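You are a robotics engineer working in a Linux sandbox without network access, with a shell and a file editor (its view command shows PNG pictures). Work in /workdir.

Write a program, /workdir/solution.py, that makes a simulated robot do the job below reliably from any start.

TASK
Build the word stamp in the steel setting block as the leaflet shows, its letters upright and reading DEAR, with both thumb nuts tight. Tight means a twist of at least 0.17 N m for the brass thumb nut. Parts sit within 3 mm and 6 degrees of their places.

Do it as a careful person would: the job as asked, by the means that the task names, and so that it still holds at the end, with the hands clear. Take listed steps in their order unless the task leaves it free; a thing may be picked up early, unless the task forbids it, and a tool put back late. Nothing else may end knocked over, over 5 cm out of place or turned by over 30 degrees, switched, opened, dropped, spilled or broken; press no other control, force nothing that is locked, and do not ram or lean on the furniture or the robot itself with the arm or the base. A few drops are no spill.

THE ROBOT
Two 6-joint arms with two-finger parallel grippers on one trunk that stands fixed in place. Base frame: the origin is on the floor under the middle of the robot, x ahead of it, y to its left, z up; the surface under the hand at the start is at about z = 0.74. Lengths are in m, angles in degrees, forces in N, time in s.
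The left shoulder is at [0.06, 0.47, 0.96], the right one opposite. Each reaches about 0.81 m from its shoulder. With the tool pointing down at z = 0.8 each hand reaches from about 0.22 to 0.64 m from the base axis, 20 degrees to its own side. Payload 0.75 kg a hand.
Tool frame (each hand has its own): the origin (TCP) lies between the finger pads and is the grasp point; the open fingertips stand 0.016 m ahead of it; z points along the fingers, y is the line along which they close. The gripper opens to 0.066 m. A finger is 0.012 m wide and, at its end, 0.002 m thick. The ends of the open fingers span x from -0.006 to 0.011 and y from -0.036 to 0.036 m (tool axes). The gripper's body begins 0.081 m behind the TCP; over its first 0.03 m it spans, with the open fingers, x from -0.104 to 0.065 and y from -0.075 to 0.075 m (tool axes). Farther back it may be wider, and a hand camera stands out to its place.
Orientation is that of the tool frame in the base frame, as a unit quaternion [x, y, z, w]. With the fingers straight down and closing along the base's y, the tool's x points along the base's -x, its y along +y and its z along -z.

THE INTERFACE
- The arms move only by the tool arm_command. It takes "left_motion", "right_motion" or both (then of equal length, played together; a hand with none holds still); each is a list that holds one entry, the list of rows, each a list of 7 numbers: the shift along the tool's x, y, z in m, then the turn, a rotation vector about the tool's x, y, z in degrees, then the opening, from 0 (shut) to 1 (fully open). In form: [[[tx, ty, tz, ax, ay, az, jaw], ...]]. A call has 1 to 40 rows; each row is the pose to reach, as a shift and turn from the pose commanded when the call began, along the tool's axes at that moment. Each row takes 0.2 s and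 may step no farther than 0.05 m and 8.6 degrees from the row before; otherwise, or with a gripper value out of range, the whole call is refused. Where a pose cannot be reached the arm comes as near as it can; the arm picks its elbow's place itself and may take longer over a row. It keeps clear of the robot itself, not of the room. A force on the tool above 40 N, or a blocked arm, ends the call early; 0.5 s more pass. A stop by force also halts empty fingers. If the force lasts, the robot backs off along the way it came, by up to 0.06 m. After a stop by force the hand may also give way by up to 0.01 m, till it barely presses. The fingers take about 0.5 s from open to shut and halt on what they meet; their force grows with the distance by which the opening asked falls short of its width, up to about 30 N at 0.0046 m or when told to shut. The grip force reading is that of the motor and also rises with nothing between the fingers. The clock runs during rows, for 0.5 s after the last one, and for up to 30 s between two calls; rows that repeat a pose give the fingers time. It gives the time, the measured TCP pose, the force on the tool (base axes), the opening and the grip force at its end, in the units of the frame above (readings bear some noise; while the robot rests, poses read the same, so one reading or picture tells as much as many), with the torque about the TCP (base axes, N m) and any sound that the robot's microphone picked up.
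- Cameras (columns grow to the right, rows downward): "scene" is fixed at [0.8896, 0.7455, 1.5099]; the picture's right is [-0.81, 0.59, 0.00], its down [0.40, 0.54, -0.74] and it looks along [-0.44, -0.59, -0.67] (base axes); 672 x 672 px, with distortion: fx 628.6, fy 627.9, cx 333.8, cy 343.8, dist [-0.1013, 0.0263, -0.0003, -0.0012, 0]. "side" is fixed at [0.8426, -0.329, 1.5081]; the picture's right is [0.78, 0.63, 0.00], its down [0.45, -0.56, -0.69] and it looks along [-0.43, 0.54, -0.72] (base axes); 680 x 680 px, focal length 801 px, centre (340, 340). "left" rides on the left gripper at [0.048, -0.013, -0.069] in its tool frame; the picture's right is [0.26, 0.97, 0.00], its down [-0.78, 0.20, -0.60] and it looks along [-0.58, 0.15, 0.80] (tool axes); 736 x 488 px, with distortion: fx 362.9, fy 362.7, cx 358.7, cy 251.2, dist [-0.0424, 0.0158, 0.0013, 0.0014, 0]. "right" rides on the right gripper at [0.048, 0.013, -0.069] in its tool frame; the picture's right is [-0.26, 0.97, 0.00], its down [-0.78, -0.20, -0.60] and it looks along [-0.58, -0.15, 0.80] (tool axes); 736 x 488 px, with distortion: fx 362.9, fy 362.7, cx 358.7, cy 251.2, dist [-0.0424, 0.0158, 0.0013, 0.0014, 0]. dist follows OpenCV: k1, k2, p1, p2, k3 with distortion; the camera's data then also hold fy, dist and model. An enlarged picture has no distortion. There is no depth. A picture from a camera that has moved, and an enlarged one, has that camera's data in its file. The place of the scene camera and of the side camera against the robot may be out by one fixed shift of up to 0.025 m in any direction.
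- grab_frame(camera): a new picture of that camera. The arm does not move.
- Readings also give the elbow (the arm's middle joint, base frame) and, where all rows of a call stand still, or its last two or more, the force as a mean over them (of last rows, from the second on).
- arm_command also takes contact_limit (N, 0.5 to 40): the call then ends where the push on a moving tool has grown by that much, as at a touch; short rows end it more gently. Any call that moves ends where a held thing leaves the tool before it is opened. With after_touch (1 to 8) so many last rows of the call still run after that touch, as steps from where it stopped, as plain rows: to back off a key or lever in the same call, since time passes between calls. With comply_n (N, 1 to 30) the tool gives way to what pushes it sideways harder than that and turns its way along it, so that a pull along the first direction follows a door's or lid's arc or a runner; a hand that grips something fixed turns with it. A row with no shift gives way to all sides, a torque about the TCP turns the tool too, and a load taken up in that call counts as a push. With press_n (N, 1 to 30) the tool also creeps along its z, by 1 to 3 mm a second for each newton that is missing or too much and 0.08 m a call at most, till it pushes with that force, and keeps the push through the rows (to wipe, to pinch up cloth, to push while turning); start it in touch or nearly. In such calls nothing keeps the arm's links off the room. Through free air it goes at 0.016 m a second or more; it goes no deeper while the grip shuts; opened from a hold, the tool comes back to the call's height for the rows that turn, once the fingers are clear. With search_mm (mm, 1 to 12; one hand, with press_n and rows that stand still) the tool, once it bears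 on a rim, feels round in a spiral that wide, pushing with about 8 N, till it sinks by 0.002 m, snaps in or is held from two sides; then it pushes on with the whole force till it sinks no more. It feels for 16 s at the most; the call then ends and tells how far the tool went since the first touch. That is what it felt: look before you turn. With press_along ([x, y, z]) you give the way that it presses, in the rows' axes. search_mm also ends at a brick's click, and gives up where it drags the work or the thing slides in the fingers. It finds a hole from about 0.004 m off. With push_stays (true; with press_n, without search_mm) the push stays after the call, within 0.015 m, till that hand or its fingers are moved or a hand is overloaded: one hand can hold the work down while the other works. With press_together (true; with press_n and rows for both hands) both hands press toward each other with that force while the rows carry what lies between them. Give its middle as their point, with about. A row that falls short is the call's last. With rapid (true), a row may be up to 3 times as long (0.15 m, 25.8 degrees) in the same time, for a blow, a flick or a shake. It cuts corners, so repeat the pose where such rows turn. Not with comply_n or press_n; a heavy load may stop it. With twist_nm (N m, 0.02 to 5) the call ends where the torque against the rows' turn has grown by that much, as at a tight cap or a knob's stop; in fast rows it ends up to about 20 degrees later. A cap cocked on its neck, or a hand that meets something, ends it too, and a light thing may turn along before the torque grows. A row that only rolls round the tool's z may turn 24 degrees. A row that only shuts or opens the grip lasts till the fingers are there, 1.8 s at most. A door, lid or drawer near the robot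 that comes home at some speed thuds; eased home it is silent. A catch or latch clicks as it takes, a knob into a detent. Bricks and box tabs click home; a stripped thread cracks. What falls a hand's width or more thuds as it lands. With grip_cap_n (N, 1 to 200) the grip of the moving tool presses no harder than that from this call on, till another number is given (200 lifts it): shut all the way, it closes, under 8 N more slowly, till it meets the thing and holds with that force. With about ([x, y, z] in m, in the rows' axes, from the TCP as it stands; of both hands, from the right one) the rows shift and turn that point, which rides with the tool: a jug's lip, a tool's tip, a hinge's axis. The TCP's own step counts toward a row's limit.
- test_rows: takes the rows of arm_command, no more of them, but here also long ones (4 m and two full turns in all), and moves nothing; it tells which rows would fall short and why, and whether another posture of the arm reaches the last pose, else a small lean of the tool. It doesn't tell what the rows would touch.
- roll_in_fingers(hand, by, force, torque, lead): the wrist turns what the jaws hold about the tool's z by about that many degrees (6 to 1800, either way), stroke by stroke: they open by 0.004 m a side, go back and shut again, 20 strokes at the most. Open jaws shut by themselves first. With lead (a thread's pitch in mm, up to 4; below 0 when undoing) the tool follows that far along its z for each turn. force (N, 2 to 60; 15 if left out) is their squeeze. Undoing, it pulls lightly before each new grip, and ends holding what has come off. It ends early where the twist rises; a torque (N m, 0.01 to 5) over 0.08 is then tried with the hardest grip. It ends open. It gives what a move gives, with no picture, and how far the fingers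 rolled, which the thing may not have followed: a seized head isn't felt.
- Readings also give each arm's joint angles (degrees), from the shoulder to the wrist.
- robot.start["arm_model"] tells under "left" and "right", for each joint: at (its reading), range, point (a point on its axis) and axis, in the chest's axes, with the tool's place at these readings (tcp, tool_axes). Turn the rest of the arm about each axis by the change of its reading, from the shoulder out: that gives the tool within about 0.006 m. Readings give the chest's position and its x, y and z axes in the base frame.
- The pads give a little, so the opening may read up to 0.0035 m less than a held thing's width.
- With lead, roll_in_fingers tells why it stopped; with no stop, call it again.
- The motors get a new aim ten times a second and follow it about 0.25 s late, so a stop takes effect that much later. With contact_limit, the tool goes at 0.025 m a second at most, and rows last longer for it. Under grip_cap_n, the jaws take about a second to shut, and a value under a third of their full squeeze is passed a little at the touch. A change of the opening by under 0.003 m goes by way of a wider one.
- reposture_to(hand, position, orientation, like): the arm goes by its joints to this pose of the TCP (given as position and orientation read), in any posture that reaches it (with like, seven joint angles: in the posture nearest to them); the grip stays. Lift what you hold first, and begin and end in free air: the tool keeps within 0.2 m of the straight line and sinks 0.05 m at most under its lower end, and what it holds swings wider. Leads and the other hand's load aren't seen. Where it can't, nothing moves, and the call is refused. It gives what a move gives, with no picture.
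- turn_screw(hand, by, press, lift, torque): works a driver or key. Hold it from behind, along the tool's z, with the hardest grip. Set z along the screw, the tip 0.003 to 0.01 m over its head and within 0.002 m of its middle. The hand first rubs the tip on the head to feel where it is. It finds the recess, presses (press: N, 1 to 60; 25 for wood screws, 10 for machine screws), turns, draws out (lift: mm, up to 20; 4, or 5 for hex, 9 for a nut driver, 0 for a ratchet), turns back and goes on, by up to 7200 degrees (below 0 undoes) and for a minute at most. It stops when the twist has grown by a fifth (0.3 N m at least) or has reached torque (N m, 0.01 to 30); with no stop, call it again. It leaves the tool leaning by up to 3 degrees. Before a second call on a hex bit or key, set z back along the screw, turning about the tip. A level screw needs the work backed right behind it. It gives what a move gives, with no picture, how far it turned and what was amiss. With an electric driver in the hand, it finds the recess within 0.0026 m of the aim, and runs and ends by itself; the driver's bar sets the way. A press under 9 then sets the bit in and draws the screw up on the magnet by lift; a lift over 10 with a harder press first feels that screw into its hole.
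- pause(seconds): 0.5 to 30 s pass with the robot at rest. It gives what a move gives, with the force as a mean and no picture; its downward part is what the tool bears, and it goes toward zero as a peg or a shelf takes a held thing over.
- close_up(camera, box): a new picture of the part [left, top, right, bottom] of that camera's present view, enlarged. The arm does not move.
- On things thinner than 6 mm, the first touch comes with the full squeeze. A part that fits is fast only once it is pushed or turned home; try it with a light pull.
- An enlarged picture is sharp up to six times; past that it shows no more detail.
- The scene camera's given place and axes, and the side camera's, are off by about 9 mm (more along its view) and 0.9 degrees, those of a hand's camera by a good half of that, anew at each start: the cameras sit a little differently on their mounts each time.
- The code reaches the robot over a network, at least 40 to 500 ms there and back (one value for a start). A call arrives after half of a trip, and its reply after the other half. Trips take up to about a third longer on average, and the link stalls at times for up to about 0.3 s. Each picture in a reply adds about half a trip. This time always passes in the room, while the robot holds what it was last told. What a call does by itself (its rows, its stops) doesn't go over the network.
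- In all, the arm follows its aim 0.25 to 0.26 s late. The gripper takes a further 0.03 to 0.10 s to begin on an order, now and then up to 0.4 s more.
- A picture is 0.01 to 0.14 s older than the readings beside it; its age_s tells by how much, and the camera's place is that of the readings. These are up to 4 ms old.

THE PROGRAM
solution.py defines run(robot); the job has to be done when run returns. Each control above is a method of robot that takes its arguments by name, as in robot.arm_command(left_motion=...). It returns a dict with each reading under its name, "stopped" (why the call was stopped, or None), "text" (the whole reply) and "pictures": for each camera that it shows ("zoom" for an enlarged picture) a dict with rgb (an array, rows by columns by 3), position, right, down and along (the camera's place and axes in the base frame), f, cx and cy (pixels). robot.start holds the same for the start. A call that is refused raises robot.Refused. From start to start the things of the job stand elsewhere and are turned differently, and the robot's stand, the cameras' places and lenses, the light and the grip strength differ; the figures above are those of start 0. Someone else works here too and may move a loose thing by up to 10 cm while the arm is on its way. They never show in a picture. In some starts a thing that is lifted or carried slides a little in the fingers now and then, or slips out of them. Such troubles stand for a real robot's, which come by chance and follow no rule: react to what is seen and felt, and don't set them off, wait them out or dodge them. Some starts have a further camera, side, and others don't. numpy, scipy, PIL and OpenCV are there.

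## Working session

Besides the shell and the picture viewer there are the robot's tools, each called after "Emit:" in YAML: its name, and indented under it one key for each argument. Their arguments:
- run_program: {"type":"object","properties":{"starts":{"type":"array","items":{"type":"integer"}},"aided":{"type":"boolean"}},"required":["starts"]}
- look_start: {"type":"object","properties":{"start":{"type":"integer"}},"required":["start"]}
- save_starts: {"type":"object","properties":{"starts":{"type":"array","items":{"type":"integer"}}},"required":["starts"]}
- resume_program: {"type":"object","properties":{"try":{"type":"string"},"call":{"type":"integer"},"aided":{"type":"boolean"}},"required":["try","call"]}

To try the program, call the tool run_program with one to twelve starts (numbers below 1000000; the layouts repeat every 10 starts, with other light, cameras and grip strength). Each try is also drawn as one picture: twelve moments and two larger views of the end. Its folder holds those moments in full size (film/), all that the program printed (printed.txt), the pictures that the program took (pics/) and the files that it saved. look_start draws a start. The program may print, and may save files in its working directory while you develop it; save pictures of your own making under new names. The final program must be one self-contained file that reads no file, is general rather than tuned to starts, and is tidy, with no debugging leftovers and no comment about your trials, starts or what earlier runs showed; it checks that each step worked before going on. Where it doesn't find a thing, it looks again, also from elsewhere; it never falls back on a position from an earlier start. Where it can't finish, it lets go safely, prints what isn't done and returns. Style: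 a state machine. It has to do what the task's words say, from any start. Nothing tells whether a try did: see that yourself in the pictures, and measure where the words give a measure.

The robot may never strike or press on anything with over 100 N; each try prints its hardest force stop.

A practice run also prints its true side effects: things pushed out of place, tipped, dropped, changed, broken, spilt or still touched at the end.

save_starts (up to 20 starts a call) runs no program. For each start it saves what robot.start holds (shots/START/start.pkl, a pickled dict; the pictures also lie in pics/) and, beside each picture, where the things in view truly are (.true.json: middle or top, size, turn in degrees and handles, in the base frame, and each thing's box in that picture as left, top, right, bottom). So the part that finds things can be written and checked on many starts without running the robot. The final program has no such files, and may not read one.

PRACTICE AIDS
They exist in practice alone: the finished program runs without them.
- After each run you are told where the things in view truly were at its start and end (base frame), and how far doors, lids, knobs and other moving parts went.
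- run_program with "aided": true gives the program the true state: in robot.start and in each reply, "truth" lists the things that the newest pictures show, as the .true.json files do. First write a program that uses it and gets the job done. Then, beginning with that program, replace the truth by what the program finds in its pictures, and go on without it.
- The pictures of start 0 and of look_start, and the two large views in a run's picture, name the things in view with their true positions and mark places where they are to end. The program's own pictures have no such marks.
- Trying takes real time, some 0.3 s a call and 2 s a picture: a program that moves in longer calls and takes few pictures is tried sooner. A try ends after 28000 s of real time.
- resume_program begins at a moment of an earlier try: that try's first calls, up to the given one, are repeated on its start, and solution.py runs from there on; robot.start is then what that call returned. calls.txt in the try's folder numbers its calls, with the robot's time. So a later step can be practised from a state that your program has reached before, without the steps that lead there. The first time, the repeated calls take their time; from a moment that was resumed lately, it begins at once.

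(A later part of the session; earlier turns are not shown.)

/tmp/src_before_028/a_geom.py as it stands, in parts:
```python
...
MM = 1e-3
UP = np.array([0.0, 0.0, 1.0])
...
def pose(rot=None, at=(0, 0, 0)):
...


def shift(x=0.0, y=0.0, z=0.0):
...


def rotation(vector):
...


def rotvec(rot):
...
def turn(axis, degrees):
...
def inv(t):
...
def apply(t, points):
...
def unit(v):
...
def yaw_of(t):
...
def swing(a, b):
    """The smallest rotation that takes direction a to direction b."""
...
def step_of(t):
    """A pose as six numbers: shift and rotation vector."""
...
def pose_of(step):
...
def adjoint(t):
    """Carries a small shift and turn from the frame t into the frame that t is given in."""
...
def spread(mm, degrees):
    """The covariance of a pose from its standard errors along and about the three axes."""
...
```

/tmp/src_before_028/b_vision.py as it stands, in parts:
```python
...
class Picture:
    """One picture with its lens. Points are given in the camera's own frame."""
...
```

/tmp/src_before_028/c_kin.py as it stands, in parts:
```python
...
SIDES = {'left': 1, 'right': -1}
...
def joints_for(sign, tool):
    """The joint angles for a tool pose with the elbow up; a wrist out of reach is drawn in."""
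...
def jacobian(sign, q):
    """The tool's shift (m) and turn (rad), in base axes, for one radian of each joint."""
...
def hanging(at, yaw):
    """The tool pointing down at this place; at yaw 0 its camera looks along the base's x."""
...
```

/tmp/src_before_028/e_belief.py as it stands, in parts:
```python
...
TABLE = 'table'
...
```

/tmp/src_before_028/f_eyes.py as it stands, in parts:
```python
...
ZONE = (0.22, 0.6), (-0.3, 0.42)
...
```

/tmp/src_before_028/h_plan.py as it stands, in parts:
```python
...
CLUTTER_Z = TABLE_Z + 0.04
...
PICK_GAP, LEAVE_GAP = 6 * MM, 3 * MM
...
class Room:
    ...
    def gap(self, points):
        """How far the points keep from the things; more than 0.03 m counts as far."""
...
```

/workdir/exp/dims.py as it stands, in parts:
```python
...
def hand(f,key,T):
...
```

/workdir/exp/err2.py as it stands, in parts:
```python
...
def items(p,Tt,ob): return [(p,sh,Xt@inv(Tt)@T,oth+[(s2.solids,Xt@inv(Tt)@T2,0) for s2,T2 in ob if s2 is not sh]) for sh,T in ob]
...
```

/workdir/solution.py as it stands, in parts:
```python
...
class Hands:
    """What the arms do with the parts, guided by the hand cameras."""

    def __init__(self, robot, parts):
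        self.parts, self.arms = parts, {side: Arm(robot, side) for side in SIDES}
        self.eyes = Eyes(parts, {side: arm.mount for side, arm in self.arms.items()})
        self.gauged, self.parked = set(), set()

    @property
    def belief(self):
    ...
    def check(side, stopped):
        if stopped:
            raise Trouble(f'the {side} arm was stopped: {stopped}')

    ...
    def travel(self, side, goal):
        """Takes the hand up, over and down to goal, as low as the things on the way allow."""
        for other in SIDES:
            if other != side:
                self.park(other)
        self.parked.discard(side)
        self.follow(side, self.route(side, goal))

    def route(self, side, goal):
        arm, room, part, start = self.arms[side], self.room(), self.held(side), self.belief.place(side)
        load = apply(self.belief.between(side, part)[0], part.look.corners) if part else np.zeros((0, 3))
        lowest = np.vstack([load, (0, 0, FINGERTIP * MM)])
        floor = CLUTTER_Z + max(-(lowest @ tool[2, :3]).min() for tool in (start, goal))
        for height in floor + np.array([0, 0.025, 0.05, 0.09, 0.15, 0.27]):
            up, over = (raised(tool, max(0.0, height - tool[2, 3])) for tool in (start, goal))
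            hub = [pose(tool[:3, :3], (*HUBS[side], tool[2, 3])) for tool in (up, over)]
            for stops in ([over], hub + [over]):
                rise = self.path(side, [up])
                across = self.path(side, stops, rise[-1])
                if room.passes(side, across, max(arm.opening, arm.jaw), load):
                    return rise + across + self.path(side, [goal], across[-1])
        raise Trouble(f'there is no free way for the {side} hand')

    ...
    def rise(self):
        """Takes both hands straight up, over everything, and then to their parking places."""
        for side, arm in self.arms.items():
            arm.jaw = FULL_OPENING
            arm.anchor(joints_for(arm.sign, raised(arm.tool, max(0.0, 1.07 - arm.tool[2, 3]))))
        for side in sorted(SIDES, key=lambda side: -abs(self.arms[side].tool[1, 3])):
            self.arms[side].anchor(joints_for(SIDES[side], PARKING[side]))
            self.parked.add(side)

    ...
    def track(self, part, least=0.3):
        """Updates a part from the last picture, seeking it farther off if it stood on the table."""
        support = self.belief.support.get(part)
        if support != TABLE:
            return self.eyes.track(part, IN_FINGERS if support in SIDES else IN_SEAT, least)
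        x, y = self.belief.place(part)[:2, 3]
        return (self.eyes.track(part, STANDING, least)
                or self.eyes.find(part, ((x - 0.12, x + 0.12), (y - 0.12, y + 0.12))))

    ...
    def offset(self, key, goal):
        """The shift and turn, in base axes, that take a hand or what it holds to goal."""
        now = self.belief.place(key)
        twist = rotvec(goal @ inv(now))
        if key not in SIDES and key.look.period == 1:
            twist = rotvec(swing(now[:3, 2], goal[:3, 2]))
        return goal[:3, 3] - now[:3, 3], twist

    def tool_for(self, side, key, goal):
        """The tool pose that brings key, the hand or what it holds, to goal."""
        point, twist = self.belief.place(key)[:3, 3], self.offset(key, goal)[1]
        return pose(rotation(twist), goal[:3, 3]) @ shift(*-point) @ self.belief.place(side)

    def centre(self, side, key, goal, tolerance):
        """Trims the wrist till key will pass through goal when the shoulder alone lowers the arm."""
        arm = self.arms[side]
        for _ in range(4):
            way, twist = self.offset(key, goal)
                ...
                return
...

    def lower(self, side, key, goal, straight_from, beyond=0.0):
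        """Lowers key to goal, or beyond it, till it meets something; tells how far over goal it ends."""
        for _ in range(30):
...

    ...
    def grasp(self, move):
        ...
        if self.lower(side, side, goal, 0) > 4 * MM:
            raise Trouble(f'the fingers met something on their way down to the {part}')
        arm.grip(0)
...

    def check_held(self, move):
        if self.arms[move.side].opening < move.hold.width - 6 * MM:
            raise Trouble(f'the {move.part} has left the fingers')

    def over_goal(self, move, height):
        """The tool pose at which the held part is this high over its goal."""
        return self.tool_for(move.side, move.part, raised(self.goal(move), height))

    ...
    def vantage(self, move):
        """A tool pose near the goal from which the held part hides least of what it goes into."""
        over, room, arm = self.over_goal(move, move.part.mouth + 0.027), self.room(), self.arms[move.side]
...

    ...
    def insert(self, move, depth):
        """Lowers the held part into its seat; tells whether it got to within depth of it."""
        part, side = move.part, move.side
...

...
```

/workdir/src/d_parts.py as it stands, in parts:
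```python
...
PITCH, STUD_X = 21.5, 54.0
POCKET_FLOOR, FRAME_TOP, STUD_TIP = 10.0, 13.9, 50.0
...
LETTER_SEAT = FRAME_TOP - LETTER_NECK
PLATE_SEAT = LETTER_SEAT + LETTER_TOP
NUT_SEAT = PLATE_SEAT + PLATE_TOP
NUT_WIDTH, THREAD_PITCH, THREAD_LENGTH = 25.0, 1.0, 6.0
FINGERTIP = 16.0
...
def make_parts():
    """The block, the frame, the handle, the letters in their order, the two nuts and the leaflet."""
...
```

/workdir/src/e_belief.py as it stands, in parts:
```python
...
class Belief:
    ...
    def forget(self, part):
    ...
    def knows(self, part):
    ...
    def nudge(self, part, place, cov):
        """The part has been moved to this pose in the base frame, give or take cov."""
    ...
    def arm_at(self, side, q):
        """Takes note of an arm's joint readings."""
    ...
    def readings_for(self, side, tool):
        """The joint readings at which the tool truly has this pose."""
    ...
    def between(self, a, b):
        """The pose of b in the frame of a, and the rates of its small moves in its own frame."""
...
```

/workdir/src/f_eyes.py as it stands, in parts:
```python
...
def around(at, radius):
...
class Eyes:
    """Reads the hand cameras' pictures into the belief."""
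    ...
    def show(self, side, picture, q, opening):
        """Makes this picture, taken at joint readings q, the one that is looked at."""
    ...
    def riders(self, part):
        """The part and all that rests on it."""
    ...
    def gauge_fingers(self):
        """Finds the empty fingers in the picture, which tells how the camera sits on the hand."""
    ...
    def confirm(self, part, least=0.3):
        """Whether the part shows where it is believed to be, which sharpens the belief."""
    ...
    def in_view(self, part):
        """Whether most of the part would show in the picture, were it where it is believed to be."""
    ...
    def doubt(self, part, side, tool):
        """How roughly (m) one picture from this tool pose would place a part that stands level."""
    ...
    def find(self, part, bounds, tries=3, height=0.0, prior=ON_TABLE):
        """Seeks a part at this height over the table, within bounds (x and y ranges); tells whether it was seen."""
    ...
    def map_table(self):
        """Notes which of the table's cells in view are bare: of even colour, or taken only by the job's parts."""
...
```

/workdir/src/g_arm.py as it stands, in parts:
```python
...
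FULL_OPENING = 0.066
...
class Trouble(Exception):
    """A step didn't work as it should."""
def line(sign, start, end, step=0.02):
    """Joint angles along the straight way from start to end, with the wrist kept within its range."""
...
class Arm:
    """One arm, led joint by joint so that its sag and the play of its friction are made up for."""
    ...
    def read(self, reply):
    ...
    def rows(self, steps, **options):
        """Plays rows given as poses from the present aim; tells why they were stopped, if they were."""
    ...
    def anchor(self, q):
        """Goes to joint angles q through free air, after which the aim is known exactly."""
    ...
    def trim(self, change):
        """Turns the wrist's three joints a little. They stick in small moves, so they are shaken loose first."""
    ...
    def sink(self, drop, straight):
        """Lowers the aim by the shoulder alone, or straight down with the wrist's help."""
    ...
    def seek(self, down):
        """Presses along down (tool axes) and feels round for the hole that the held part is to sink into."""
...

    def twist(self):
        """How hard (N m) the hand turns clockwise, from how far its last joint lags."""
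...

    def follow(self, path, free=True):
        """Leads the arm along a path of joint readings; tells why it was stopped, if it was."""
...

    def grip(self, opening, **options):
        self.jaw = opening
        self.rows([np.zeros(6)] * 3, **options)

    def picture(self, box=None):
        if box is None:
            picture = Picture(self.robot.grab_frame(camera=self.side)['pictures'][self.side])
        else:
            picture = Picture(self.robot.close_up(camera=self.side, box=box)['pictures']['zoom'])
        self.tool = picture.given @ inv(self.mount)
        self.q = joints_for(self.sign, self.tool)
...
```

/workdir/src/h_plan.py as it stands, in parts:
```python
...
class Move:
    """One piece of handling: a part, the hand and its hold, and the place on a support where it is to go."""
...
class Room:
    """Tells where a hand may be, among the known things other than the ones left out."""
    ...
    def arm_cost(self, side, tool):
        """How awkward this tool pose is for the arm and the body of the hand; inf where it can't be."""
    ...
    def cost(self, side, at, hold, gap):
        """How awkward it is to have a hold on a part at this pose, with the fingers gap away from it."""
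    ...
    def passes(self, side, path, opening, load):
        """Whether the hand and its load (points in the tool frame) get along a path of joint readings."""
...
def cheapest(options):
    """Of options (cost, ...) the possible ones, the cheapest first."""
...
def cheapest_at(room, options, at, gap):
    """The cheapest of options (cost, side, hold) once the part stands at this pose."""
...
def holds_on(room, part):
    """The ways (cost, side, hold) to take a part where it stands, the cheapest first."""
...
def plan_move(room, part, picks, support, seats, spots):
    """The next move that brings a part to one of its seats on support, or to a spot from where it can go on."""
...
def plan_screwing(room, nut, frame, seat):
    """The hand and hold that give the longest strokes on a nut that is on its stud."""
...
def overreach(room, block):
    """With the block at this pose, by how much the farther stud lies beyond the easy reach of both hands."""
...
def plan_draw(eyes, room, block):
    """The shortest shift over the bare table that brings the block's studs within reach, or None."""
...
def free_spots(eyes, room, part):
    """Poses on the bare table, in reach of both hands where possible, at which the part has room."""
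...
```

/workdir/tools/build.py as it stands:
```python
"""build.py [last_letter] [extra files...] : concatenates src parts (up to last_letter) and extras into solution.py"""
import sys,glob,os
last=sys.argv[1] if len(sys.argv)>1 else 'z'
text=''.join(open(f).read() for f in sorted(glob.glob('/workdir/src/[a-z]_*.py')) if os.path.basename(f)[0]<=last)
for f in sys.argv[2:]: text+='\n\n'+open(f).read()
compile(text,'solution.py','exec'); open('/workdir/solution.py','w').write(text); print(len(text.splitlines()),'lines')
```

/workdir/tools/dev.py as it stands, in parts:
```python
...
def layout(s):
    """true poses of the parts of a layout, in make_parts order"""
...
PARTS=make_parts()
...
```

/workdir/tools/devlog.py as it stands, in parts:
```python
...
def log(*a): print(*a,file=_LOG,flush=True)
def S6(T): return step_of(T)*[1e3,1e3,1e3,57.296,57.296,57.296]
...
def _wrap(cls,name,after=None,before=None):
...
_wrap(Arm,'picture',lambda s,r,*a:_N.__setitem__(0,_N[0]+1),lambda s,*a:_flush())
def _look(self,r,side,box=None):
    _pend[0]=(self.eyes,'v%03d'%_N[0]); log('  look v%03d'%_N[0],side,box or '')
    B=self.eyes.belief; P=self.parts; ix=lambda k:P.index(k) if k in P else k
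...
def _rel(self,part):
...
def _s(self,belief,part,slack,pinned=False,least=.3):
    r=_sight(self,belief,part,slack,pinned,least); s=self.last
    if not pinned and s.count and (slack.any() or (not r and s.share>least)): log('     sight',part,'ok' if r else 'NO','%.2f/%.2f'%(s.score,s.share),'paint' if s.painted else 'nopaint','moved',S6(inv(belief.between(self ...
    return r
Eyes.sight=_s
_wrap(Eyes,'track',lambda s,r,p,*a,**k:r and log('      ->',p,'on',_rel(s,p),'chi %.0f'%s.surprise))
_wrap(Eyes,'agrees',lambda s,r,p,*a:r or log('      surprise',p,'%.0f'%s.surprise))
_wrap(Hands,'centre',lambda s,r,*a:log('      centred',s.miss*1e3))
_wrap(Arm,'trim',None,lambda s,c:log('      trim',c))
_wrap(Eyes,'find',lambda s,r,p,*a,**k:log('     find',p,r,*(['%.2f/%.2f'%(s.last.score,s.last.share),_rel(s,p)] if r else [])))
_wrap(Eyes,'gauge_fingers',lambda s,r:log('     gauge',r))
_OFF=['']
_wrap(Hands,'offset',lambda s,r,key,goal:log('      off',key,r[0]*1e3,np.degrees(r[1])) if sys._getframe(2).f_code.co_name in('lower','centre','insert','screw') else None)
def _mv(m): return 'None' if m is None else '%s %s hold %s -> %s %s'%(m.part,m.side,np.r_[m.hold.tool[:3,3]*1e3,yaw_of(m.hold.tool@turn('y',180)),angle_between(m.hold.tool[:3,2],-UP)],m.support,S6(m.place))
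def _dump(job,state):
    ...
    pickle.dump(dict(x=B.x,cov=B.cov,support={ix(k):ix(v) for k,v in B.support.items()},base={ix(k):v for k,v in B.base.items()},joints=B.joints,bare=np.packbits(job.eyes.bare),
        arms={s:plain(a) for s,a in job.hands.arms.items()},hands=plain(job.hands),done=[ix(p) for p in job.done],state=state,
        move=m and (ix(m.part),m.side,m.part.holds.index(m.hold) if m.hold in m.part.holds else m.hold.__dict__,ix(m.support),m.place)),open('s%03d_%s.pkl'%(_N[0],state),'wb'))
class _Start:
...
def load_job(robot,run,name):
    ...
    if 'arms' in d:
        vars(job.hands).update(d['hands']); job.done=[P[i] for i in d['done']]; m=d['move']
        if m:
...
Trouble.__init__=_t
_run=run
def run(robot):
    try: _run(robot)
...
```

```bash
cd /workdir && python - <<'E'
def sub(f,a,b):
    s=open(f).read(); assert s.count(a)==1,(f,a,s.count(a)); open(f,'w').write(s.replace(a,b))
sub('src/g_arm.py','''    def grip(self, opening, **options):
        self.jaw = opening
        self.rows([np.zeros(6)] * 3, **options)''','''    def grip(self, opening, force=200):
        self.jaw = min(opening, FULL_OPENING)
        self.rows([np.zeros(6)] * 3, grip_cap_n=force)''')
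sub('src/g_arm.py','''    def twist(self):''','''    def note_sag(self):
        """After a free roll the joints rest at their aim less their sag."""
        self.sag[:5] += 0.5 * np.clip(self.aim - self.q - self.sag, -0.5, 0.5)[:5]

    def twist(self):''')
sub('src/g_arm.py','''    def picture(self, box=None):
        if box is None:
            picture = Picture(self.robot.grab_frame(camera=self.side)['pictures'][self.side])
        else:
            picture = Picture(self.robot.close_up(camera=self.side, box=box)['pictures']['zoom'])
''','''    def picture(self):
        picture = Picture(self.robot.grab_frame(camera=self.side)['pictures'][self.side])
''')
E
cat > src/i_skills.py <<'E'


# ---------------------------------------------------------------- skills

PARKING = {'left': hanging((0.27, 0.36, 1.1), -15), 'right': hanging((0.28, -0.34, 1.07), 15)}
HUBS = {'left': (0.35, 0.08), 'right': (0.35, -0.1)}
TOUCH = 7.0
LIGHT_GRIP, SNUG, TIGHT = 10.0, 0.115, 0.28
STANDING = spread((6, 6, 0.1), (0.1, 0.1, 5))
IN_FINGERS, IN_SEAT, ASKEW = spread(2, 5), spread(1.5, 3), spread(5, 10)


def raised(place, height):
    return shift(z=height) @ place


class Hands:
    """What the arms do with the parts, guided by the hand cameras."""

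    def __init__(self, robot, parts):
        self.parts, self.arms = parts, {side: Arm(robot, side) for side in SIDES}
        self.eyes = Eyes(parts, {side: arm.mount for side, arm in self.arms.items()})
        self.gauged, self.parked, self.lost = set(), set(), {}

    @property
    def belief(self):
        for side, arm in self.arms.items():
            if self.eyes.belief.joints.get(side) is not arm.q:
                self.eyes.belief.arm_at(side, arm.q)
        return self.eyes.belief

    def held(self, side):
        return next((part for part in self.parts if self.belief.support.get(part) == side), None)

    def room(self, but=()):
        return Room(self.belief, self.parts, list(but) + [self.held(side) for side in SIDES])

    def lose(self, part):
        """Notes that a part has to be sought near where it was. One that carries others keeps its last pose."""
        self.lost[part] = self.belief.place(part)[:3, 3]
        if len(self.eyes.riders(part)) == 1:
            self.belief.forget(part)

    # ---- going about

    def path(self, side, tools, start=None):
        path = [self.arms[side].q if start is None else start]
        for tool in tools:
            path += line(SIDES[side], path[-1], self.belief.readings_for(side, tool))
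        return path[1:]

    @staticmethod
    def check(side, stopped):
        if stopped:
            raise Trouble(f'the {side} arm was stopped: {stopped}')

    def go(self, side, *tools, free=True):
        self.check(side, self.arms[side].follow(self.path(side, tools), free))

    def travel(self, side, goal):
        """Takes the hand up, over and down to goal, as low as the things on the way allow."""
        for other in SIDES:
            if other != side:
                self.park(other)
        self.parked.discard(side)
        self.check(side, self.arms[side].follow(self.route(side, goal)))

    def route(self, side, goal):
        arm, room, part, start = self.arms[side], self.room(), self.held(side), self.belief.place(side)
        load = apply(self.belief.between(side, part)[0], part.look.corners) if part else np.zeros((0, 3))
        lowest = np.vstack([load, (0, 0, FINGERTIP * MM)])
        floor = CLUTTER_Z + max(-(lowest @ tool[2, :3]).min() for tool in (start, goal))
        for height in floor + np.array([0, 0.025, 0.05, 0.09, 0.15, 0.27]):
            up, over = (raised(tool, max(0.0, height - tool[2, 3])) for tool in (start, goal))
            hub = [pose(tool[:3, :3], (*HUBS[side], tool[2, 3])) for tool in (up, over)]
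            for stops in ([over], hub + [over]):
                rise = self.path(side, [up])
                across = self.path(side, stops, rise[-1])
                if room.passes(side, across, max(arm.opening, arm.jaw), load):
                    return rise + across + self.path(side, [goal], across[-1])
        raise Trouble(f'there is no free way for the {side} hand')

    def park(self, side):
        if side not in self.parked:
            self.check(side, self.arms[side].follow(self.route(side, PARKING[side])))
            self.parked.add(side)

    def rise(self):
        """Takes both hands straight up, over everything, and then to their parking places."""
        for arm in self.arms.values():
            arm.anchor(joints_for(arm.sign, raised(arm.tool, max(0.0, 1.07 - arm.tool[2, 3]))))
        for side in sorted(SIDES, key=lambda side: -abs(self.arms[side].tool[1, 3])):
            self.arms[side].anchor(joints_for(SIDES[side], PARKING[side]))
            self.parked.add(side)

    def withdraw(self, side):
        """Lifts a hand clear of its work; it opens fully unless it holds a part."""
        arm = self.arms[side]
        self.go(side, raised(self.belief.place(side), 0.05))
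        if not self.held(side):
            arm.grip(FULL_OPENING)
        if not arm.anchored:
            arm.anchor(arm.q)

    def back_off(self, side):
        """Takes a hand out of whatever it was doing; it keeps only a part that it still holds."""
        arm = self.arms[side]
        if self.held(side) and arm.opening < 12 * MM:
            self.lose(self.held(side))
        if not self.held(side):
            arm.grip(arm.opening + 2 * PICK_GAP)
        self.withdraw(side)

    # ---- looking

    def look(self, side):
        arm = self.arms[side]
        picture = arm.picture()
        self.eyes.show(side, picture, arm.q, arm.opening)
        if not self.held(side) and side not in self.gauged and self.eyes.gauge_fingers():
            self.gauged.add(side)

    def track(self, part, least=0.3):
        """Updates a part from the last picture, seeking it farther off if it stood on the table."""
        support = self.belief.support[part]
        if support != TABLE:
            return self.eyes.track(part, IN_FINGERS if support in SIDES else IN_SEAT, least)
        return (self.eyes.track(part, STANDING, least)
                or self.eyes.find(part, around(self.belief.place(part)[:, 3], 0.12)))

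    def confirm_all(self, but=()):
        """Sharpens the belief on the resting parts, and follows up loose ones that don't show where they should."""
        for part in self.parts[:-1]:
            if part not in but and self.belief.knows(part) and self.belief.support[part] not in SIDES:
                if not self.eyes.confirm(part) and self.belief.support[part] == TABLE and self.eyes.in_view(part):
                    self.track(part)

    def sight_anew(self, side, part, least=0.3):
        """Looks at a part and what it rests on; tells whether it still is about where it was believed to be."""
        before, stack = self.belief.place(part), self.belief.stack(part)
        self.look(side)
        if self.held(side):
            self.track(self.held(side))
        self.confirm_all(but=stack)
        if not any([self.track(each, least) for each in stack]):
            self.lose(stack[0])
            raise Trouble(f'the {stack[0]} is not where it was')
        moved = step_of(inv(before) @ self.belief.place(part))
        return np.linalg.norm(moved[:3]) < 0.012 and np.degrees(np.linalg.norm(moved[3:])) < 12

    # ---- fine moves

    def offset(self, key, goal):
        """The shift and turn, in base axes, that take a hand or what it holds to goal."""
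        now = self.belief.place(key)
        twist = rotvec(goal @ inv(now))
        if key not in SIDES and key.look.period == 1:
            twist = rotvec(swing(now[:3, 2], goal[:3, 2]))
        return goal[:3, 3] - now[:3, 3], twist

    def tool_for(self, side, key, goal):
        """The tool pose that brings key, the hand or what it holds, to goal."""
        point, twist = self.belief.place(key)[:3, 3], self.offset(key, goal)[1]
        return pose(rotation(twist), goal[:3, 3]) @ shift(*-point) @ self.belief.place(side)

    def centre(self, side, key, goal, tolerance):
        """Trims the wrist till key will pass through goal when the shoulder alone lowers the arm."""
        arm = self.arms[side]
        for _ in range(4):
            way, twist = self.offset(key, goal)
            rates = jacobian(arm.sign, arm.q)
            rates[:3] += np.cross(rates[3:].T, self.belief.between(side, key)[0][:3, 3] @ arm.tool[:3, :3].T).T
            change = np.linalg.solve(rates[[0, 1, 2, 5]][:, [1, 3, 4, 5]], np.r_[way, twist[2]])[1:]
            miss = np.linalg.norm(rates[:2, 3:] @ change)
            if (miss < tolerance and abs(np.degrees(change[2])) < 0.45) or way[2] > -2 * MM:
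                return
            self.check(side, arm.trim(np.clip(np.degrees(change), -4, 4)))

    def lower(self, side, key, goal, straight_from, beyond=0.0):
        """Lowers key to goal, or beyond it, till it meets something; tells how far over goal it ends."""
        for _ in range(30):
            height = -self.offset(key, goal)[0][2]
            if height + beyond < 0.8 * MM or self.arms[side].push > TOUCH:
                break
            straight = height < straight_from
            self.check(side, self.arms[side].sink(min(height + beyond, (3.0 if straight else 1.8) * MM), straight))
        return height

    # ---- pick and place

    def reach(self, move):
        """Brings the open fingers round the part; False if it has moved so that a new plan is needed."""
        part, side, hold, arm = move.part, move.side, move.hold, self.arms[move.side]
        self.travel(side, raised(self.belief.place(part) @ hold.tool, 0.06))
        if not self.sight_anew(side, part):
            return False
        self.eyes.map_table()
        arm.jaw = min(hold.width + 2 * PICK_GAP, FULL_OPENING)
        self.go(side, *(raised(self.belief.place(part) @ hold.tool, height) for height in (0.045, 0.02)))
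        if not self.sight_anew(side, part):
            self.withdraw(side)
            return False
        goal = self.belief.place(part) @ hold.tool
        self.go(side, raised(goal, 0.006))
        self.centre(side, side, goal, 0.9 * MM)
        if self.lower(side, side, goal, 0) > 4 * MM:
            raise Trouble(f'the fingers met something on their way down to the {part}')
        return True

    def pinch(self, move):
        arm = self.arms[move.side]
        arm.grip(0)
        if not -4.5 * MM < arm.opening - move.hold.width < 2 * MM:
            raise Trouble(f'the fingers closed to {arm.opening / MM:.1f} mm on the {move.part}')

    def grasp(self, move):
        """Closes the fingers on the part, which from then on goes with the hand."""
        self.pinch(move)
        slid = step_of(self.belief.between(move.side, move.part)[0] @ move.hold.tool) * (1, 0, 1, 0, 1, 0)
        place = pose_of(slid) @ inv(move.hold.tool)
        carry = adjoint(inv(place))
        self.belief.seat(move.part, move.side, place, carry @ spread((0.8, 0.4, 0.8), (1, 1, 0.8)) @ carry.T)

    def check_held(self, move):
        if self.arms[move.side].opening < move.hold.width - 6 * MM:
            self.lose(move.part)
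            raise Trouble(f'the {move.part} has left the fingers')

    def goal(self, move):
        return self.belief.place(move.support) @ move.place

    def height(self, move):
        """How far the part is over its goal."""
        return -self.offset(move.part, self.goal(move))[0][2]

    def over_goal(self, move, height):
        """The tool pose at which the held part is this high over its goal."""
        return self.tool_for(move.side, move.part, raised(self.goal(move), height))

    def let_go(self, move):
        self.arms[move.side].grip(move.hold.width + 2 * LEAVE_GAP)
        self.withdraw(move.side)

    def release(self, move, cov):
        """Leaves the part on its support, where it settles level."""
        place = self.belief.between(move.support, move.part)[0]
        level = pose(turn('z', yaw_of(place))[:3, :3], (*place[:2, 3], move.place[2, 3]))
        self.belief.seat(move.part, move.support, level, cov)
        self.let_go(move)

    def set_down(self, move):
        """Stands the held part on its spot of the table; False if that has been taken meanwhile."""
        self.travel(move.side, self.over_goal(move, 0.04))
        self.check_held(move)
        self.look(move.side)
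        self.confirm_all()
        self.track(move.part)
        if self.room().gap(apply(self.goal(move), move.part.look.corners)) < 8 * MM:
            return False
        self.go(move.side, self.over_goal(move, 0.004))
        self.lower(move.side, move.part, self.goal(move), np.inf, beyond=4 * MM)
        self.check_held(move)
        self.release(move, spread((2, 2, 0.1), (0.1, 0.1, 3)))
        return True

    def vantage(self, move):
        """A tool pose near the goal from which the held part hides least of what it goes into."""
        over, room, arm = self.over_goal(move, move.part.mouth + 0.027), self.room(), self.arms[move.side]
        load = apply(self.belief.between(move.side, move.part)[0], move.part.look.corners)
        options = [(0.5, over)]
        for x, y in itertools.product((0, -0.03, 0.03, 0.06), (0, -0.03, 0.03, -0.055, 0.055)):
            way = over[:3, :2] @ (x, y)
            tool = shift(*way[:2]) @ over
            if room.arm_cost(move.side, tool) < 3 and (x == y == 0 or room.passes(
                    move.side, [self.belief.readings_for(move.side, tool)], arm.opening, load)):
                options.append((self.eyes.doubt(move.support, move.side, tool) + 0.002 * np.hypot(x, y), tool))
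        return cheapest(options)[0][1]

    def sight_fit(self, move):
        """Looks at the held part and at the little that shows of its seat."""
        self.check_held(move)
        self.look(move.side)
        self.track(move.part) or self.eyes.track(move.part, ASKEW)
        for other in self.eyes.riders(self.belief.stack(move.support)[0]):
            self.eyes.confirm(other, least=0.04)

    def insert(self, move, depth, seeks):
        """Lowers the held part into its seat; tells whether it got to within depth of it."""
        part, side = move.part, move.side
        self.go(side, self.over_goal(move, part.mouth + 0.024), self.over_goal(move, part.mouth + 0.009))
        self.sight_fit(move)
        self.centre(side, part, raised(self.goal(move), part.mouth), 0.7 * MM)
        self.lower(side, part, self.goal(move), part.mouth - 2 * MM, beyond=3 * MM)
        for _ in range(seeks):
            if self.height(move) > depth:
                self.arms[side].seek(-self.belief.place(side)[2, :3])
        self.check_held(move)
        if self.height(move) > depth:
            self.sight_fit(move)
        return self.height(move) < depth

    def draw(self, move, way):
        """Pulls the block along way by the frame in its pocket. The soft arm has to aim well ahead."""
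        side, block = move.side, move.support
        self.pinch(move)
        start, lead = self.belief.place(side), -1 * MM * UP
        for _ in range(24):
            gone = self.belief.place(side)[:3, 3] - start[:3, 3]
            left = (way - gone) * (1, 1, 0)
            if left @ unit(way) < 2 * MM or np.linalg.norm(lead - gone) > 0.045:
                break
            lead = lead + unit(left) * min(np.linalg.norm(left), 6 * MM)
            lead[2] += 1 * MM if self.arms[side].push > TOUCH else -np.clip(gone[2], 0, 2 * MM)
            self.go(side, shift(*lead) @ start, free=False)
        self.belief.nudge(block, shift(*gone[:2]) @ self.belief.place(block), spread((2, 2, 0), (0, 0, 3)))
        self.go(side, self.belief.place(side), free=False)
        self.let_go(move)

    # ---- screwing

    def sector(self, move):
        """The last joint's angles between which the hand can stroke; the move's hold is turned to the first."""
        tool = self.goal(move) @ move.hold.tool
        first, last = self.room([move.part]).sector(move.side, tool)
        turned = SIDES[move.side] * (first - self.belief.readings_for(move.side, tool)[5])
        move.place = move.place @ turn('z', turned)
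        return first, last

    def roll(self, move, height, angle):
        """Rolls the hand round the stud as for a nut at this height, till angle or till the nut resists."""
        arm, tool = self.arms[move.side], raised(self.goal(move), height) @ move.hold.tool
        q = self.belief.readings_for(move.side, tool)
        for stop in np.linspace(arm.aim[5], angle, int(abs(angle - arm.aim[5]) / 165) + 2)[1:]:
            self.check(move.side, arm.roll(q, stop))
            if np.linalg.norm(self.offset(move.side, tool)[0][:2]) > 8 * MM:
                raise Trouble(f'the hand was pushed off the {move.part}')
            if arm.twist() > SNUG:
                return

    def stroke(self, move, angle):
        """Turns the gripped nut, which goes down its thread as far as the plate lets it."""
        arm, height = self.arms[move.side], self.height(move)
        before = arm.q[5]
        self.roll(move, height - 1.5 * MM, angle)
        turns = abs(arm.q[5] - before) / 360
        lower = min(turns * THREAD_PITCH * MM, height)
        self.belief.nudge(move.part, raised(self.belief.place(move.part), -lower), spread((0, 0, 0.3 * turns), 0))

    def wind_back(self, move, first, last):
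        """Opens the fingers a little and brings them round the nut to where a stroke begins."""
        arm = self.arms[move.side]
        arm.grip(move.hold.width + 2 * STROKE_GAP)
        for _ in range(3):
            self.roll(move, self.height(move) + 1 * MM, first)
            arm.note_sag()
            self.look(move.side)
            self.confirm_all()
            x, y, z = step_of(inv(self.belief.place(move.side)) @ raised(self.goal(move), self.height(move))
                              @ move.hold.tool)[:3] / MM
            if -2.5 < x < 4 and abs(y) < 3 and -2.5 < z < 4.5:
                return
            self.roll(move, self.height(move) + 1 * MM, (first + last) / 2)
        raise Trouble(f'the fingers do not come to rest round the {move.part}')

    def start_thread(self, move):
        """Turns the held nut back on the end of its thread and then on, so that it takes."""
        first, last = self.sector(move)
        self.roll(move, self.height(move), first)
        place = shift(z=THREAD_LENGTH * MM) @ move.place
        self.belief.seat(move.part, move.support, place, spread((0.3, 0.3, 0.5), (1, 1, 1)))
        self.stroke(move, last)
        self.let_go(move)

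    def run_down(self, move, sector, gap):
        """Spins the nut down with a light grip, to this gap over the plate or till the fingers slip on it."""
        arm, (first, last) = self.arms[move.side], sector
        for _ in range(int(360 * (THREAD_LENGTH / THREAD_PITCH + 3) / (abs(last - first) + 10)) + 1):
            self.wind_back(move, first, last)
            left = 360 * (self.height(move) - gap) / (THREAD_PITCH * MM)
            if left < 90:
                return
            arm.grip(0, LIGHT_GRIP)
            self.stroke(move, first + np.clip(last - first, -left, left))
            if arm.twist() > SNUG:
                return
        raise Trouble(f'the {move.part} does not come down')

    def tighten(self, move, sector):
        """Turns the nut on in small steps with the full grip, till it takes the twist of a tight one."""
        arm, (first, last) = self.arms[move.side], sector
        for _ in range(3):
            self.wind_back(move, first, last)
            self.pinch(move)
            for angle in np.arange(first, last, -2 * arm.sign)[1:]:
                self.roll(move, 0, angle)
                if arm.twist() > TIGHT and arm.torque > 0.8 * TIGHT:
                    return arm.torque
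        raise Trouble(f'the {move.part} does not get tight')

    def ease_off(self, move):
        """Takes the twist out of the wrist and lets go of the nut."""
        self.roll(move, self.height(move) + 1 * MM, self.arms[move.side].q[5])
        self.let_go(move)
E
cat > src/j_job.py <<'E'


# ---------------------------------------------------------------- the job

VIEWS = [('left', (0.28, 0.19, 1.04), -15), ('left', (0.27, 0.05, 1.02), -15), ('left', (0.29, -0.05, 0.98), -15),
         ('left', (0.36, 0.1, 1.0), 60), ('right', (0.27, -0.08, 1.0), 15), ('right', (0.36, -0.03, 0.98), -50),
         ('right', (0.33, -0.16, 0.95), 15), ('left', (0.33, 0.02, 0.95), 0), ('left', (0.31, 0.17, 0.95), 0)]
SEATED = spread((0.8, 0.8, 0.7), (1.5, 1.5, 2))
SPARE_GAP = 1.5 * MM
MOST_TRIES, MOST_TROUBLES = 14, 25


class State(enum.Enum):
    RISE, SURVEY, CHOOSE, PICK, SET_DOWN, INSERT, VERIFY, DRAW, SCREW, INSPECT, RECOVER, RETREAT, END = range(13)


class Work(enum.Enum):
    PLACE, RUN_DOWN, SNUG, TIGHTEN = 'put in place', 'run down', 'made snug', 'tightened'


class Job:
    """The state machine. Each state is the method of its name, which returns the next state."""

    def __init__(self, robot):
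        self.parts = make_parts()
        self.block, self.frame, self.handle, *self.letters, first, second, self.leaflet = self.parts
        self.nuts = [first, second]
        self.hands = Hands(robot, self.parts)
        self.eyes = self.hands.eyes
        # One nut alone would lever the plate up, so both go down before either is tightened.
        self.steps = [(part, Work.PLACE) for part in [self.frame] + self.letters + [self.handle]] + [
            (first, Work.PLACE), (first, Work.RUN_DOWN), (second, Work.PLACE), (second, Work.SNUG),
            (first, Work.TIGHTEN), (second, Work.TIGHTEN)]
        self.move = self.way = None
        self.tries = self.troubles = self.draws = 0

    @property
    def belief(self):
        return self.hands.belief

    def run(self, state=State.RISE):
        while state is not State.END:
            try:
                state = getattr(self, state.name.lower())()
            except Trouble as trouble:
                print(f'{state.name.lower()}: {trouble}')
                self.troubles += 1
                if state is State.RETREAT:
                    state = State.END
                else:
                    state = State.RECOVER if self.troubles < MOST_TROUBLES else State.RETREAT
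        for part, work in self.steps:
            print(f'Not done: the {part} is not {work.value}.')

    def step_done(self):
        part, work = self.steps.pop(0)
        self.tries = 0
        print(f'The {part} is {work.value}.')

    def rise(self):
        self.hands.rise()
        return State.SURVEY

    # ---- finding the parts

    def missing(self):
        return [part for part in [self.leaflet] + self.parts[:-1]
                if part in self.hands.lost or part not in self.belief.support]

    def views(self):
        """Tool poses to look from: first round the places where parts were lost, then over the whole table."""
        sides = sorted(SIDES, key=lambda side: side in self.hands.parked)
        for part, at in list(self.hands.lost.items()):
            for yaw in (0, 70, -70, 140, -140):
                tool = hanging((*at[:2], 0.93), yaw) @ shift(0.11)
                side = next((side for side in sides if self.hands.room().arm_cost(side, tool) < 3), None)
                if side and part in self.hands.lost:
                    yield side, tool
        for side, at, yaw in VIEWS:
            yield side, hanging(at, yaw)

    def search(self, part):
        """Seeks a part in the last picture; one that was dropped may also have come to rest on the block."""
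        if part is self.leaflet:
            return self.eyes.find(part, ((0.25, 0.55), (0.3, 0.8)), 8)
        if self.eyes.find(part, ZONE):
            return True
        if part not in self.hands.lost or part is self.block:
            return False
        near = around(self.belief.place(self.block)[:, 3], 0.1)
        return any(self.eyes.find(part, near, 3, height, PERCHED) for height in (0.013, 0.024, 0.038))

    def survey(self):
        least = 0 if self.eyes.bare.any() else 2
        for count, (side, tool) in enumerate(self.views()):
            if count >= least and not self.missing():
                break
            self.hands.travel(side, tool)
            self.hands.look(side)
            self.hands.confirm_all(but=self.missing())
            for part in self.missing():
                if self.search(part):
                    self.hands.lost.pop(part, None)
            self.eyes.map_table()
        return State.CHOOSE

    # ---- choosing the next move

    def seats(self, part):
        """What a part goes on, and its places there."""
        if part is self.frame:
            return self.block, [shift(z=POCKET_FLOOR * MM) @ turn('z', yaw) for yaw in (0, 180)]
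        if part is self.handle:
            return self.frame, [shift(z=PLATE_SEAT * MM) @ turn('z', yaw) for yaw in (0, 180)]
        if part in self.letters:
            reading = turn('z', 180 * (self.belief.place(self.frame)[1, 0] > 0))
            return self.frame, [reading @ shift((self.letters.index(part) - 1.5) * PITCH * MM, 0, LETTER_SEAT * MM)]
        taken = [self.end_of(nut) for nut in self.nuts if (nut, Work.PLACE) not in self.steps]
        return self.frame, [shift(end * STUD_X * MM, 0, NUT_SEAT * MM) @ turn('z', yaw)
                            for end in (-1, 1) if end not in taken for yaw in range(0, 360, 45)]

    def end_of(self, nut):
        return np.sign(self.belief.between(self.frame, nut)[0][0, 3])

    def picks(self, room, part):
        if self.belief.support[part] in SIDES:
            return [(0.0, self.move.side, self.move.hold)]
        return holds_on(room, part)

    def draw_needed(self):
        """Plans to draw the block nearer, by its frame, if a stud is too far off for a hand to turn its nut."""
        room = self.hands.room(self.eyes.riders(self.block))
        if self.draws > 2 or overreach(room, self.belief.place(self.block)) < 6 * MM:
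            return False
        self.way = plan_draw(self.eyes, room, self.block)
        if self.way is None:
            return False
        room, seat = self.hands.room([self.frame]), self.belief.between(self.block, self.frame)[0]
        picks = [(cost + hold.cost, side, hold) for cost, side, hold in holds_on(room, self.frame)]
        _, side, hold = cheapest_at(room, cheapest(picks), shift(*self.way) @ self.belief.place(self.frame), LEAVE_GAP)
        self.move = Move(self.frame, side, hold, self.block, seat)
        return hold is not None

    def choose(self):
        if not self.steps:
            return State.INSPECT
        part, work = self.steps[0]
        self.tries += 1
        if self.tries > MOST_TRIES:
            return State.RETREAT
        absent = [each for each in self.missing() if each in (part, self.block, self.leaflet)]
        if absent:
            self.tries += 4
            raise Trouble(f'not found: {absent}')
        if part is not self.frame and self.belief.support[part] not in SIDES and self.draw_needed():
            return State.DRAW
        room = self.hands.room(self.eyes.riders(part))
        if work is Work.PLACE:
            move = plan_move(room, part, self.picks(room, part), *self.seats(part), free_spots(self.eyes, room, part))
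        else:
            move = plan_screwing(room, part, self.frame, shift(self.end_of(part) * STUD_X * MM, 0, NUT_SEAT * MM))
        if move is None:
            raise Trouble(f'there is no way to get at the {part}')
        self.move = move
        if work is not Work.PLACE:
            return State.SCREW
        return self.carry() if self.belief.support[part] in SIDES else State.PICK

    # ---- handling

    def carry(self):
        return State.SET_DOWN if self.move.support == TABLE else State.INSERT

    def pick(self):
        if not self.hands.reach(self.move):
            return State.CHOOSE
        self.hands.grasp(self.move)
        return self.carry()

    def set_down(self):
        self.hands.set_down(self.move)
        return State.CHOOSE

    def insert(self):
        move, hands = self.move, self.hands
        hands.travel(move.side, hands.vantage(move))
        hands.check_held(move)
        if not hands.sight_anew(move.side, move.support, least=0.15):
            return State.CHOOSE
        hands.travel(move.side, hands.over_goal(move, move.part.mouth + 0.025))
        depth = (THREAD_LENGTH * (move.part in self.nuts) + 3) * MM
        # Feeling round with a long part that is half in would drag the block, so those are aimed anew first.
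        seeks = (0, 0, 0, 2) if move.part in (self.frame, self.handle) else (2, 2, 2)
        if not any(hands.insert(move, depth, count) for count in seeks):
            self.tries += 2
            raise Trouble(f'the {move.part} does not go in')
        if move.part in self.nuts:
            hands.start_thread(move)
        else:
            hands.release(move, SEATED)
        return State.VERIFY

    def sits(self, part):
        """Whether a part is believed to be in one of its seats."""
        if part in self.nuts:
            x, y, z = self.belief.between(self.frame, part)[0][:3, 3] / MM
            return np.hypot(abs(x) - STUD_X, y) < 2.5 and -2 < z - NUT_SEAT < THREAD_LENGTH + 2.5
        support, seats = self.seats(part)
        offs = [step_of(inv(seat) @ self.belief.between(support, part)[0]) for seat in seats]
        return any(np.abs(off[:3]).max() < 2.4 * MM and np.degrees(np.abs(off[3:]).max()) < 0.13 / part.look.size + 2
                   for off in offs)

    def verify(self):
        part, side = self.move.part, self.move.side
        self.hands.look(side)
        for below in self.belief.stack(part)[:-1]:
            self.hands.track(below)
        if not (self.hands.track(part) or self.eyes.track(part, ASKEW)):
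            self.hands.lose(part)
            raise Trouble(f'the {part} is not where it was left')
        if self.sits(part):
            self.step_done()
        return State.CHOOSE

    def draw(self):
        if self.hands.reach(self.move):
            self.draws += 1
            self.hands.draw(self.move, self.way)
            self.hands.sight_anew(self.move.side, self.frame)
            if not self.sits(self.frame):
                self.steps.insert(0, (self.frame, Work.PLACE))
        return State.CHOOSE

    def screw(self):
        move, hands, work = self.move, self.hands, self.steps[0][1]
        self.belief.base[move.part] = pose(move.place[:3, :3], self.belief.base[move.part][:3, 3])
        if not hands.reach(move):
            return State.CHOOSE
        sector = hands.sector(move)
        hands.run_down(move, sector, SPARE_GAP if work is Work.RUN_DOWN else -np.inf)
        if work is Work.TIGHTEN:
            print(f'The {move.part} takes a twist of {hands.tighten(move, sector):.2f} N m.')
        hands.ease_off(move)
        self.step_done()
        return State.CHOOSE

    # ---- ending

    def inspect(self):
        self.hands.sight_anew(self.move.side, self.move.part)
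        self.steps = [(part, Work.PLACE) for part in [self.frame, self.handle] + self.nuts if not self.sits(part)]
        return State.RETREAT

    def recover(self):
        for side in SIDES:
            if side not in self.hands.parked:
                self.hands.back_off(side)
        return State.SURVEY

    def retreat(self):
        for side in SIDES:
            part = self.hands.held(side)
            if part:
                room, table = self.hands.room(), self.belief.place(TABLE)
                for spot in free_spots(self.eyes, room, part):
                    if room.cost(side, spot, self.move.hold, LEAVE_GAP) < np.inf and self.hands.set_down(
                            Move(part, side, self.move.hold, TABLE, inv(table) @ spot)):
                        break
            self.hands.park(side)
        return State.END


def run(robot):
    Job(robot).run()
E
```

```text
(no output)
```

```bash
cd /workdir && python - <<'E'
def sub(f,a,b):
    s=open(f).read(); assert s.count(a)==1,(f,a,s.count(a)); open(f,'w').write(s.replace(a,b))
f='src/i_skills.py'
sub(f,'''    def stroke(self, move, angle):
        """Turns the gripped nut, which goes down its thread as far as the plate lets it."""
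        arm, height = self.arms[move.side], self.height(move)
        before = arm.q[5]
        self.roll(move, height - 1.5 * MM, angle)
        turns = abs(arm.q[5] - before) / 360
        lower = min(turns * THREAD_PITCH * MM, height)
''','''    def level(self, move):
        """The height of the nut that the hand stands right for."""
        return -self.offset(move.side, self.goal(move) @ move.hold.tool)[0][2]

    def stroke(self, move, angle):
        """Turns the gripped nut with a light push; it goes down its thread as far as the plate lets it."""
        arm = self.arms[move.side]
        before = arm.q[5]
        self.roll(move, self.level(move) - 2.5 * MM, angle)
        turns = abs(arm.q[5] - before) / 360
        lower = min(turns * THREAD_PITCH * MM, self.height(move))
''')
sub(f,'''        self.roll(move, self.height(move), first)
        place = shift(z=THREAD_LENGTH * MM) @ move.place
        self.belief.seat(move.part, move.support, place, spread((0.3, 0.3, 0.5), (1, 1, 1)))
''','''        self.roll(move, self.level(move), first)
        self.belief.seat(move.part, move.support, raised(move.place, THREAD_LENGTH * MM), ON_STUD)
''')
sub(f,"IN_FINGERS, IN_SEAT, ASKEW =","ON_STUD = spread((0.3, 0.3, 0.5), 0.7)\nIN_FINGERS, IN_SEAT, ASKEW =")
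sub(f,'''            x, y, z = step_of(inv(self.belief.place(move.side)) @ raised(self.goal(move), self.height(move))
                              @ move.hold.tool)[:3] / MM
''','''            wanted = raised(self.goal(move), self.height(move)) @ move.hold.tool
            x, y, z = apply(inv(self.belief.place(move.side)), wanted[:3, 3]) / MM
''')
sub(f,'''        self.pinch(move)
        slid =''','''        try:
            self.pinch(move)
        except Trouble:
            self.lose(move.part)
            raise
        slid =''')
f='src/j_job.py'
sub(f,"        self.belief.base[move.part] = pose(move.place[:3, :3], self.belief.base[move.part][:3, 3])\n","        self.belief.seat(move.part, self.frame, raised(move.place, hands.height(move)), ON_STUD)\n")
sub(f,'''        if part in self.letters:
            reading = turn('z', 180 * (self.belief.place(self.frame)[1, 0] > 0))
            return self.frame, [reading @ shift((self.letters.index(part) - 1.5) * PITCH * MM, 0, LETTER_SEAT * MM)]
''','''        if part in self.letters:
            slot = self.letters.index(part)
            if slot == 0:
                self.reading = turn('z', 180 * (self.belief.place(self.frame)[1, 0] > 0))
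            return self.frame, [self.reading @ shift((slot - 1.5) * PITCH * MM, 0, LETTER_SEAT * MM)]
''')
sub(f,"self.move = self.way = None","self.move = self.way = self.reading = None")
sub(f,'''        return any(np.abs(off[:3]).max() < 2.4 * MM and np.degrees(np.abs(off[3:]).max()) < 0.13 / part.look.size + 2
                   for off in offs)''','''        return any(np.abs(off[:3]).max() < 2.4 * MM and np.degrees(np.abs(off[3:]).max()) < 4.5 for off in offs)''')
f='tools/devlog.py'
s=open(f).read()
s=s.replace("def _look(self,r,side,box=None):","_L={}\n_wrap(Sight,'__init__',lambda s,r,*a:_L.__setitem__('s',s))\n_wrap(Belief,'learn',lambda s,r,*a:_L.__setitem__('chi',r))\ndef _look(self,r,side):").replace(",side,box or '')",",side)")
s=s.replace("s=self.last","s=_L['s']").replace("'paint' if s.painted else 'nopaint',","").replace("s.surprise","_L['chi']").replace("s.last.score,s.last.share","_L['s'].score,_L['s'].share")
s=s.replace("_wrap(Hands,'centre',lambda s,r,*a:log('      centred',s.miss*1e3))\n","""def _roll(s,r,move,h,a):
    arm=s.arms[move.side]; log('      roll q5 %.0f twist %.3f T %.3f h %.1f level %.1f'%(arm.q[5],arm.twist(),arm.torque,s.height(move)*1e3,s.level(move)*1e3),'nut in hand',s.belief.between(move.side,move.part)[0][:2,3]*1e3)
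_wrap(Hands,'roll',_roll)
_wrap(Hands,'wind_back',lambda s,r,move,*a:log('      wound h %.2f'%(s.height(move)*1e3),'handle',_rel(s,s.parts[2]),'block',S6(s.belief.place(s.parts[0]))[[0,1,5]]))
_wrap(Hands,'sector',lambda s,r,*a:log('      sector',np.array(r)))
_wrap(Hands,'draw',None,lambda s,m,way:log('      draw',way*1e3))
_wrap(Hands,'insert',lambda s,r,m,*a:log('      inserted',r,'%.1f'%(s.height(m)*1e3)))
_wrap(Job,'sits',lambda s,r,p:log('      sits',p,r,_rel(s,p)))
""")
s=s.replace("in('lower','centre','insert','screw')","in('lower','centre')")
s=s.replace("hands=plain(job.hands),done=[ix(p) for p in job.done],state=state,","hands=plain(job.hands),lost={ix(k):v for k,v in job.hands.lost.items()},steps=[(ix(p),w.name) for p,w in job.steps],job=plain(job),state=state,")
s=s.replace("vars(job.hands).update(d['hands']); job.done=[P[i] for i in d['done']]; m=d['move']","""vars(job.hands).update(d['hands']); m=d['move']
        if 'steps' in d: job.steps=[(P[i],Work[w]) for i,w in d['steps']]; vars(job).update(d['job']); job.hands.lost={P[k]:v for k,v in d['lost'].items()}
        else: job.steps=job.steps[len(d['done']):]""")
s=s.replace("m.part.holds.index(m.hold) if m.hold in m.part.holds else m.hold.__dict__","m.part.holds.index(m.hold) if m.hold in m.part.holds else 0")
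s=s.replace("def _mv(m): return 'None' if m is None else","def _mv(m): return 'None' if m is None or m.hold is None else")
s=s.replace("_run=run\n","_print=print\ndef print(*a,**k):\n    _print(*a,**k)\n    if 'file' not in k: log('>>',*a)\n_run=run\n")
open(f,'w').write(s)
E
cat > exp/x_scr.py <<'E'
TIGHT=.5
def _run(robot):
    job,d=load_job(robot,'024_start30','s319_SCREW')
    job.hands.start_thread(job.move)
    job.run(State.VERIFY)
E
python tools/build.py z tools/devlog.py exp/x_scr.py; python -m pyflakes solution.py 2>&1 | head; cat > exp/t_plan3.py <<'E'
exec(open('/workdir/tools/dev.py').read())
for s in range(10):
    T=layout(s); E=Eyes(PARTS,{}); B=E.belief; E.bare[:]=True
    for p,t in zip(PARTS,T): B.seat(p,TABLE,shift(z=-.74)@t,spread(0,0))
    if len(T)<10: print('no leaflet')
    block,frame,handle=PARTS[:3]
    B.seat(frame,block,shift(z=.01),spread(0,0))
    t=time.time(); room=Room(B,PARTS,[block,frame]); o=overreach(room,B.place(block)); way=plan_draw(E,room,block) if o>.006 else np.zeros(3)
    print(s,'over %.1f'%(o*1e3),None if way is None else way*1e3,'%.1fs'%(time.time()-t),end=' ')
    if way is None:
        way=plan_draw(E,Room(B,PARTS,PARTS[:7]),block); print('later',way*1e3,end=' ')
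    B.nudge(block,shift(*way)@B.place(block),spread(0,0))
    for i,p in enumerate(PARTS[3:7]): B.seat(p,frame,shift((i-1.5)*.0215,0,-.0031),spread(0,0))
    B.seat(handle,frame,shift(z=.0279),spread(0,0))
    for end in(-1,1):
        t=time.time(); room=Room(B,PARTS,PARTS[7:9]); m=plan_screwing(room,PARTS[7],frame,shift(end*.054,0,.0376))
        print(m and (m.side,np.round(room.sector(m.side,B.place(frame)@m.place@m.hold.tool)).tolist()),'%.1fs'%(time.time()-t),end=' ')
    print()
E
python exp/t_plan3.py
```

```text
2151 lines
python3.13: No module named pyflakes
0 over 2.4 [0. 0. 0.] 0.0s ('left', [-6.0, -156.0]) 0.5s ('left', [154.0, -156.0]) 1.4s 
1 over -10.4 [0. 0. 0.] 0.0s ('left', [154.0, -156.0]) 1.6s ('left', [163.0, -167.0]) 1.9s 
2 over 35.2 [-23.13  30.15   0.  ] 0.4s ('left', [155.0, -155.0]) 1.5s ('left', [163.0, -157.0]) 1.7s 
no leaflet
3 over 39.9 [-21.    36.37   0.  ] 0.5s ('left', [161.0, -159.0]) 1.0s ('left', [161.0, -159.0]) 1.7s 
no leaflet
4 over 40.6 [-16.07  38.8    0.  ] 0.6s ('left', [157.0, -163.0]) 1.5s ('left', [16.0, -164.0]) 0.8s 
no leaflet
5 over -34.9 [0. 0. 0.] 0.0s ('left', [162.0, -158.0]) 1.7s ('left', [162.0, -168.0]) 1.7s 
no leaflet
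6 over 35.6 [-23.13  30.15   0.  ] 0.4s ('left', [155.0, -155.0]) 1.5s ('left', [160.0, -160.0]) 1.2s 
7 over 24.1 [-24.25  14.     0.  ] 0.6s ('right', [-155.0, 155.0]) 1.6s ('left', [157.0, -163.0]) 1.4s 
8 over -78.4 [0. 0. 0.] 0.0s ('left', [163.0, -157.0]) 1.4s ('left', [165.0, -155.0]) 1.5s 
9 over -52.2 [0. 0. 0.] 0.0s ('left', [162.0, -158.0]) 1.6s ('left', [162.0, -168.0]) 1.8s 
```

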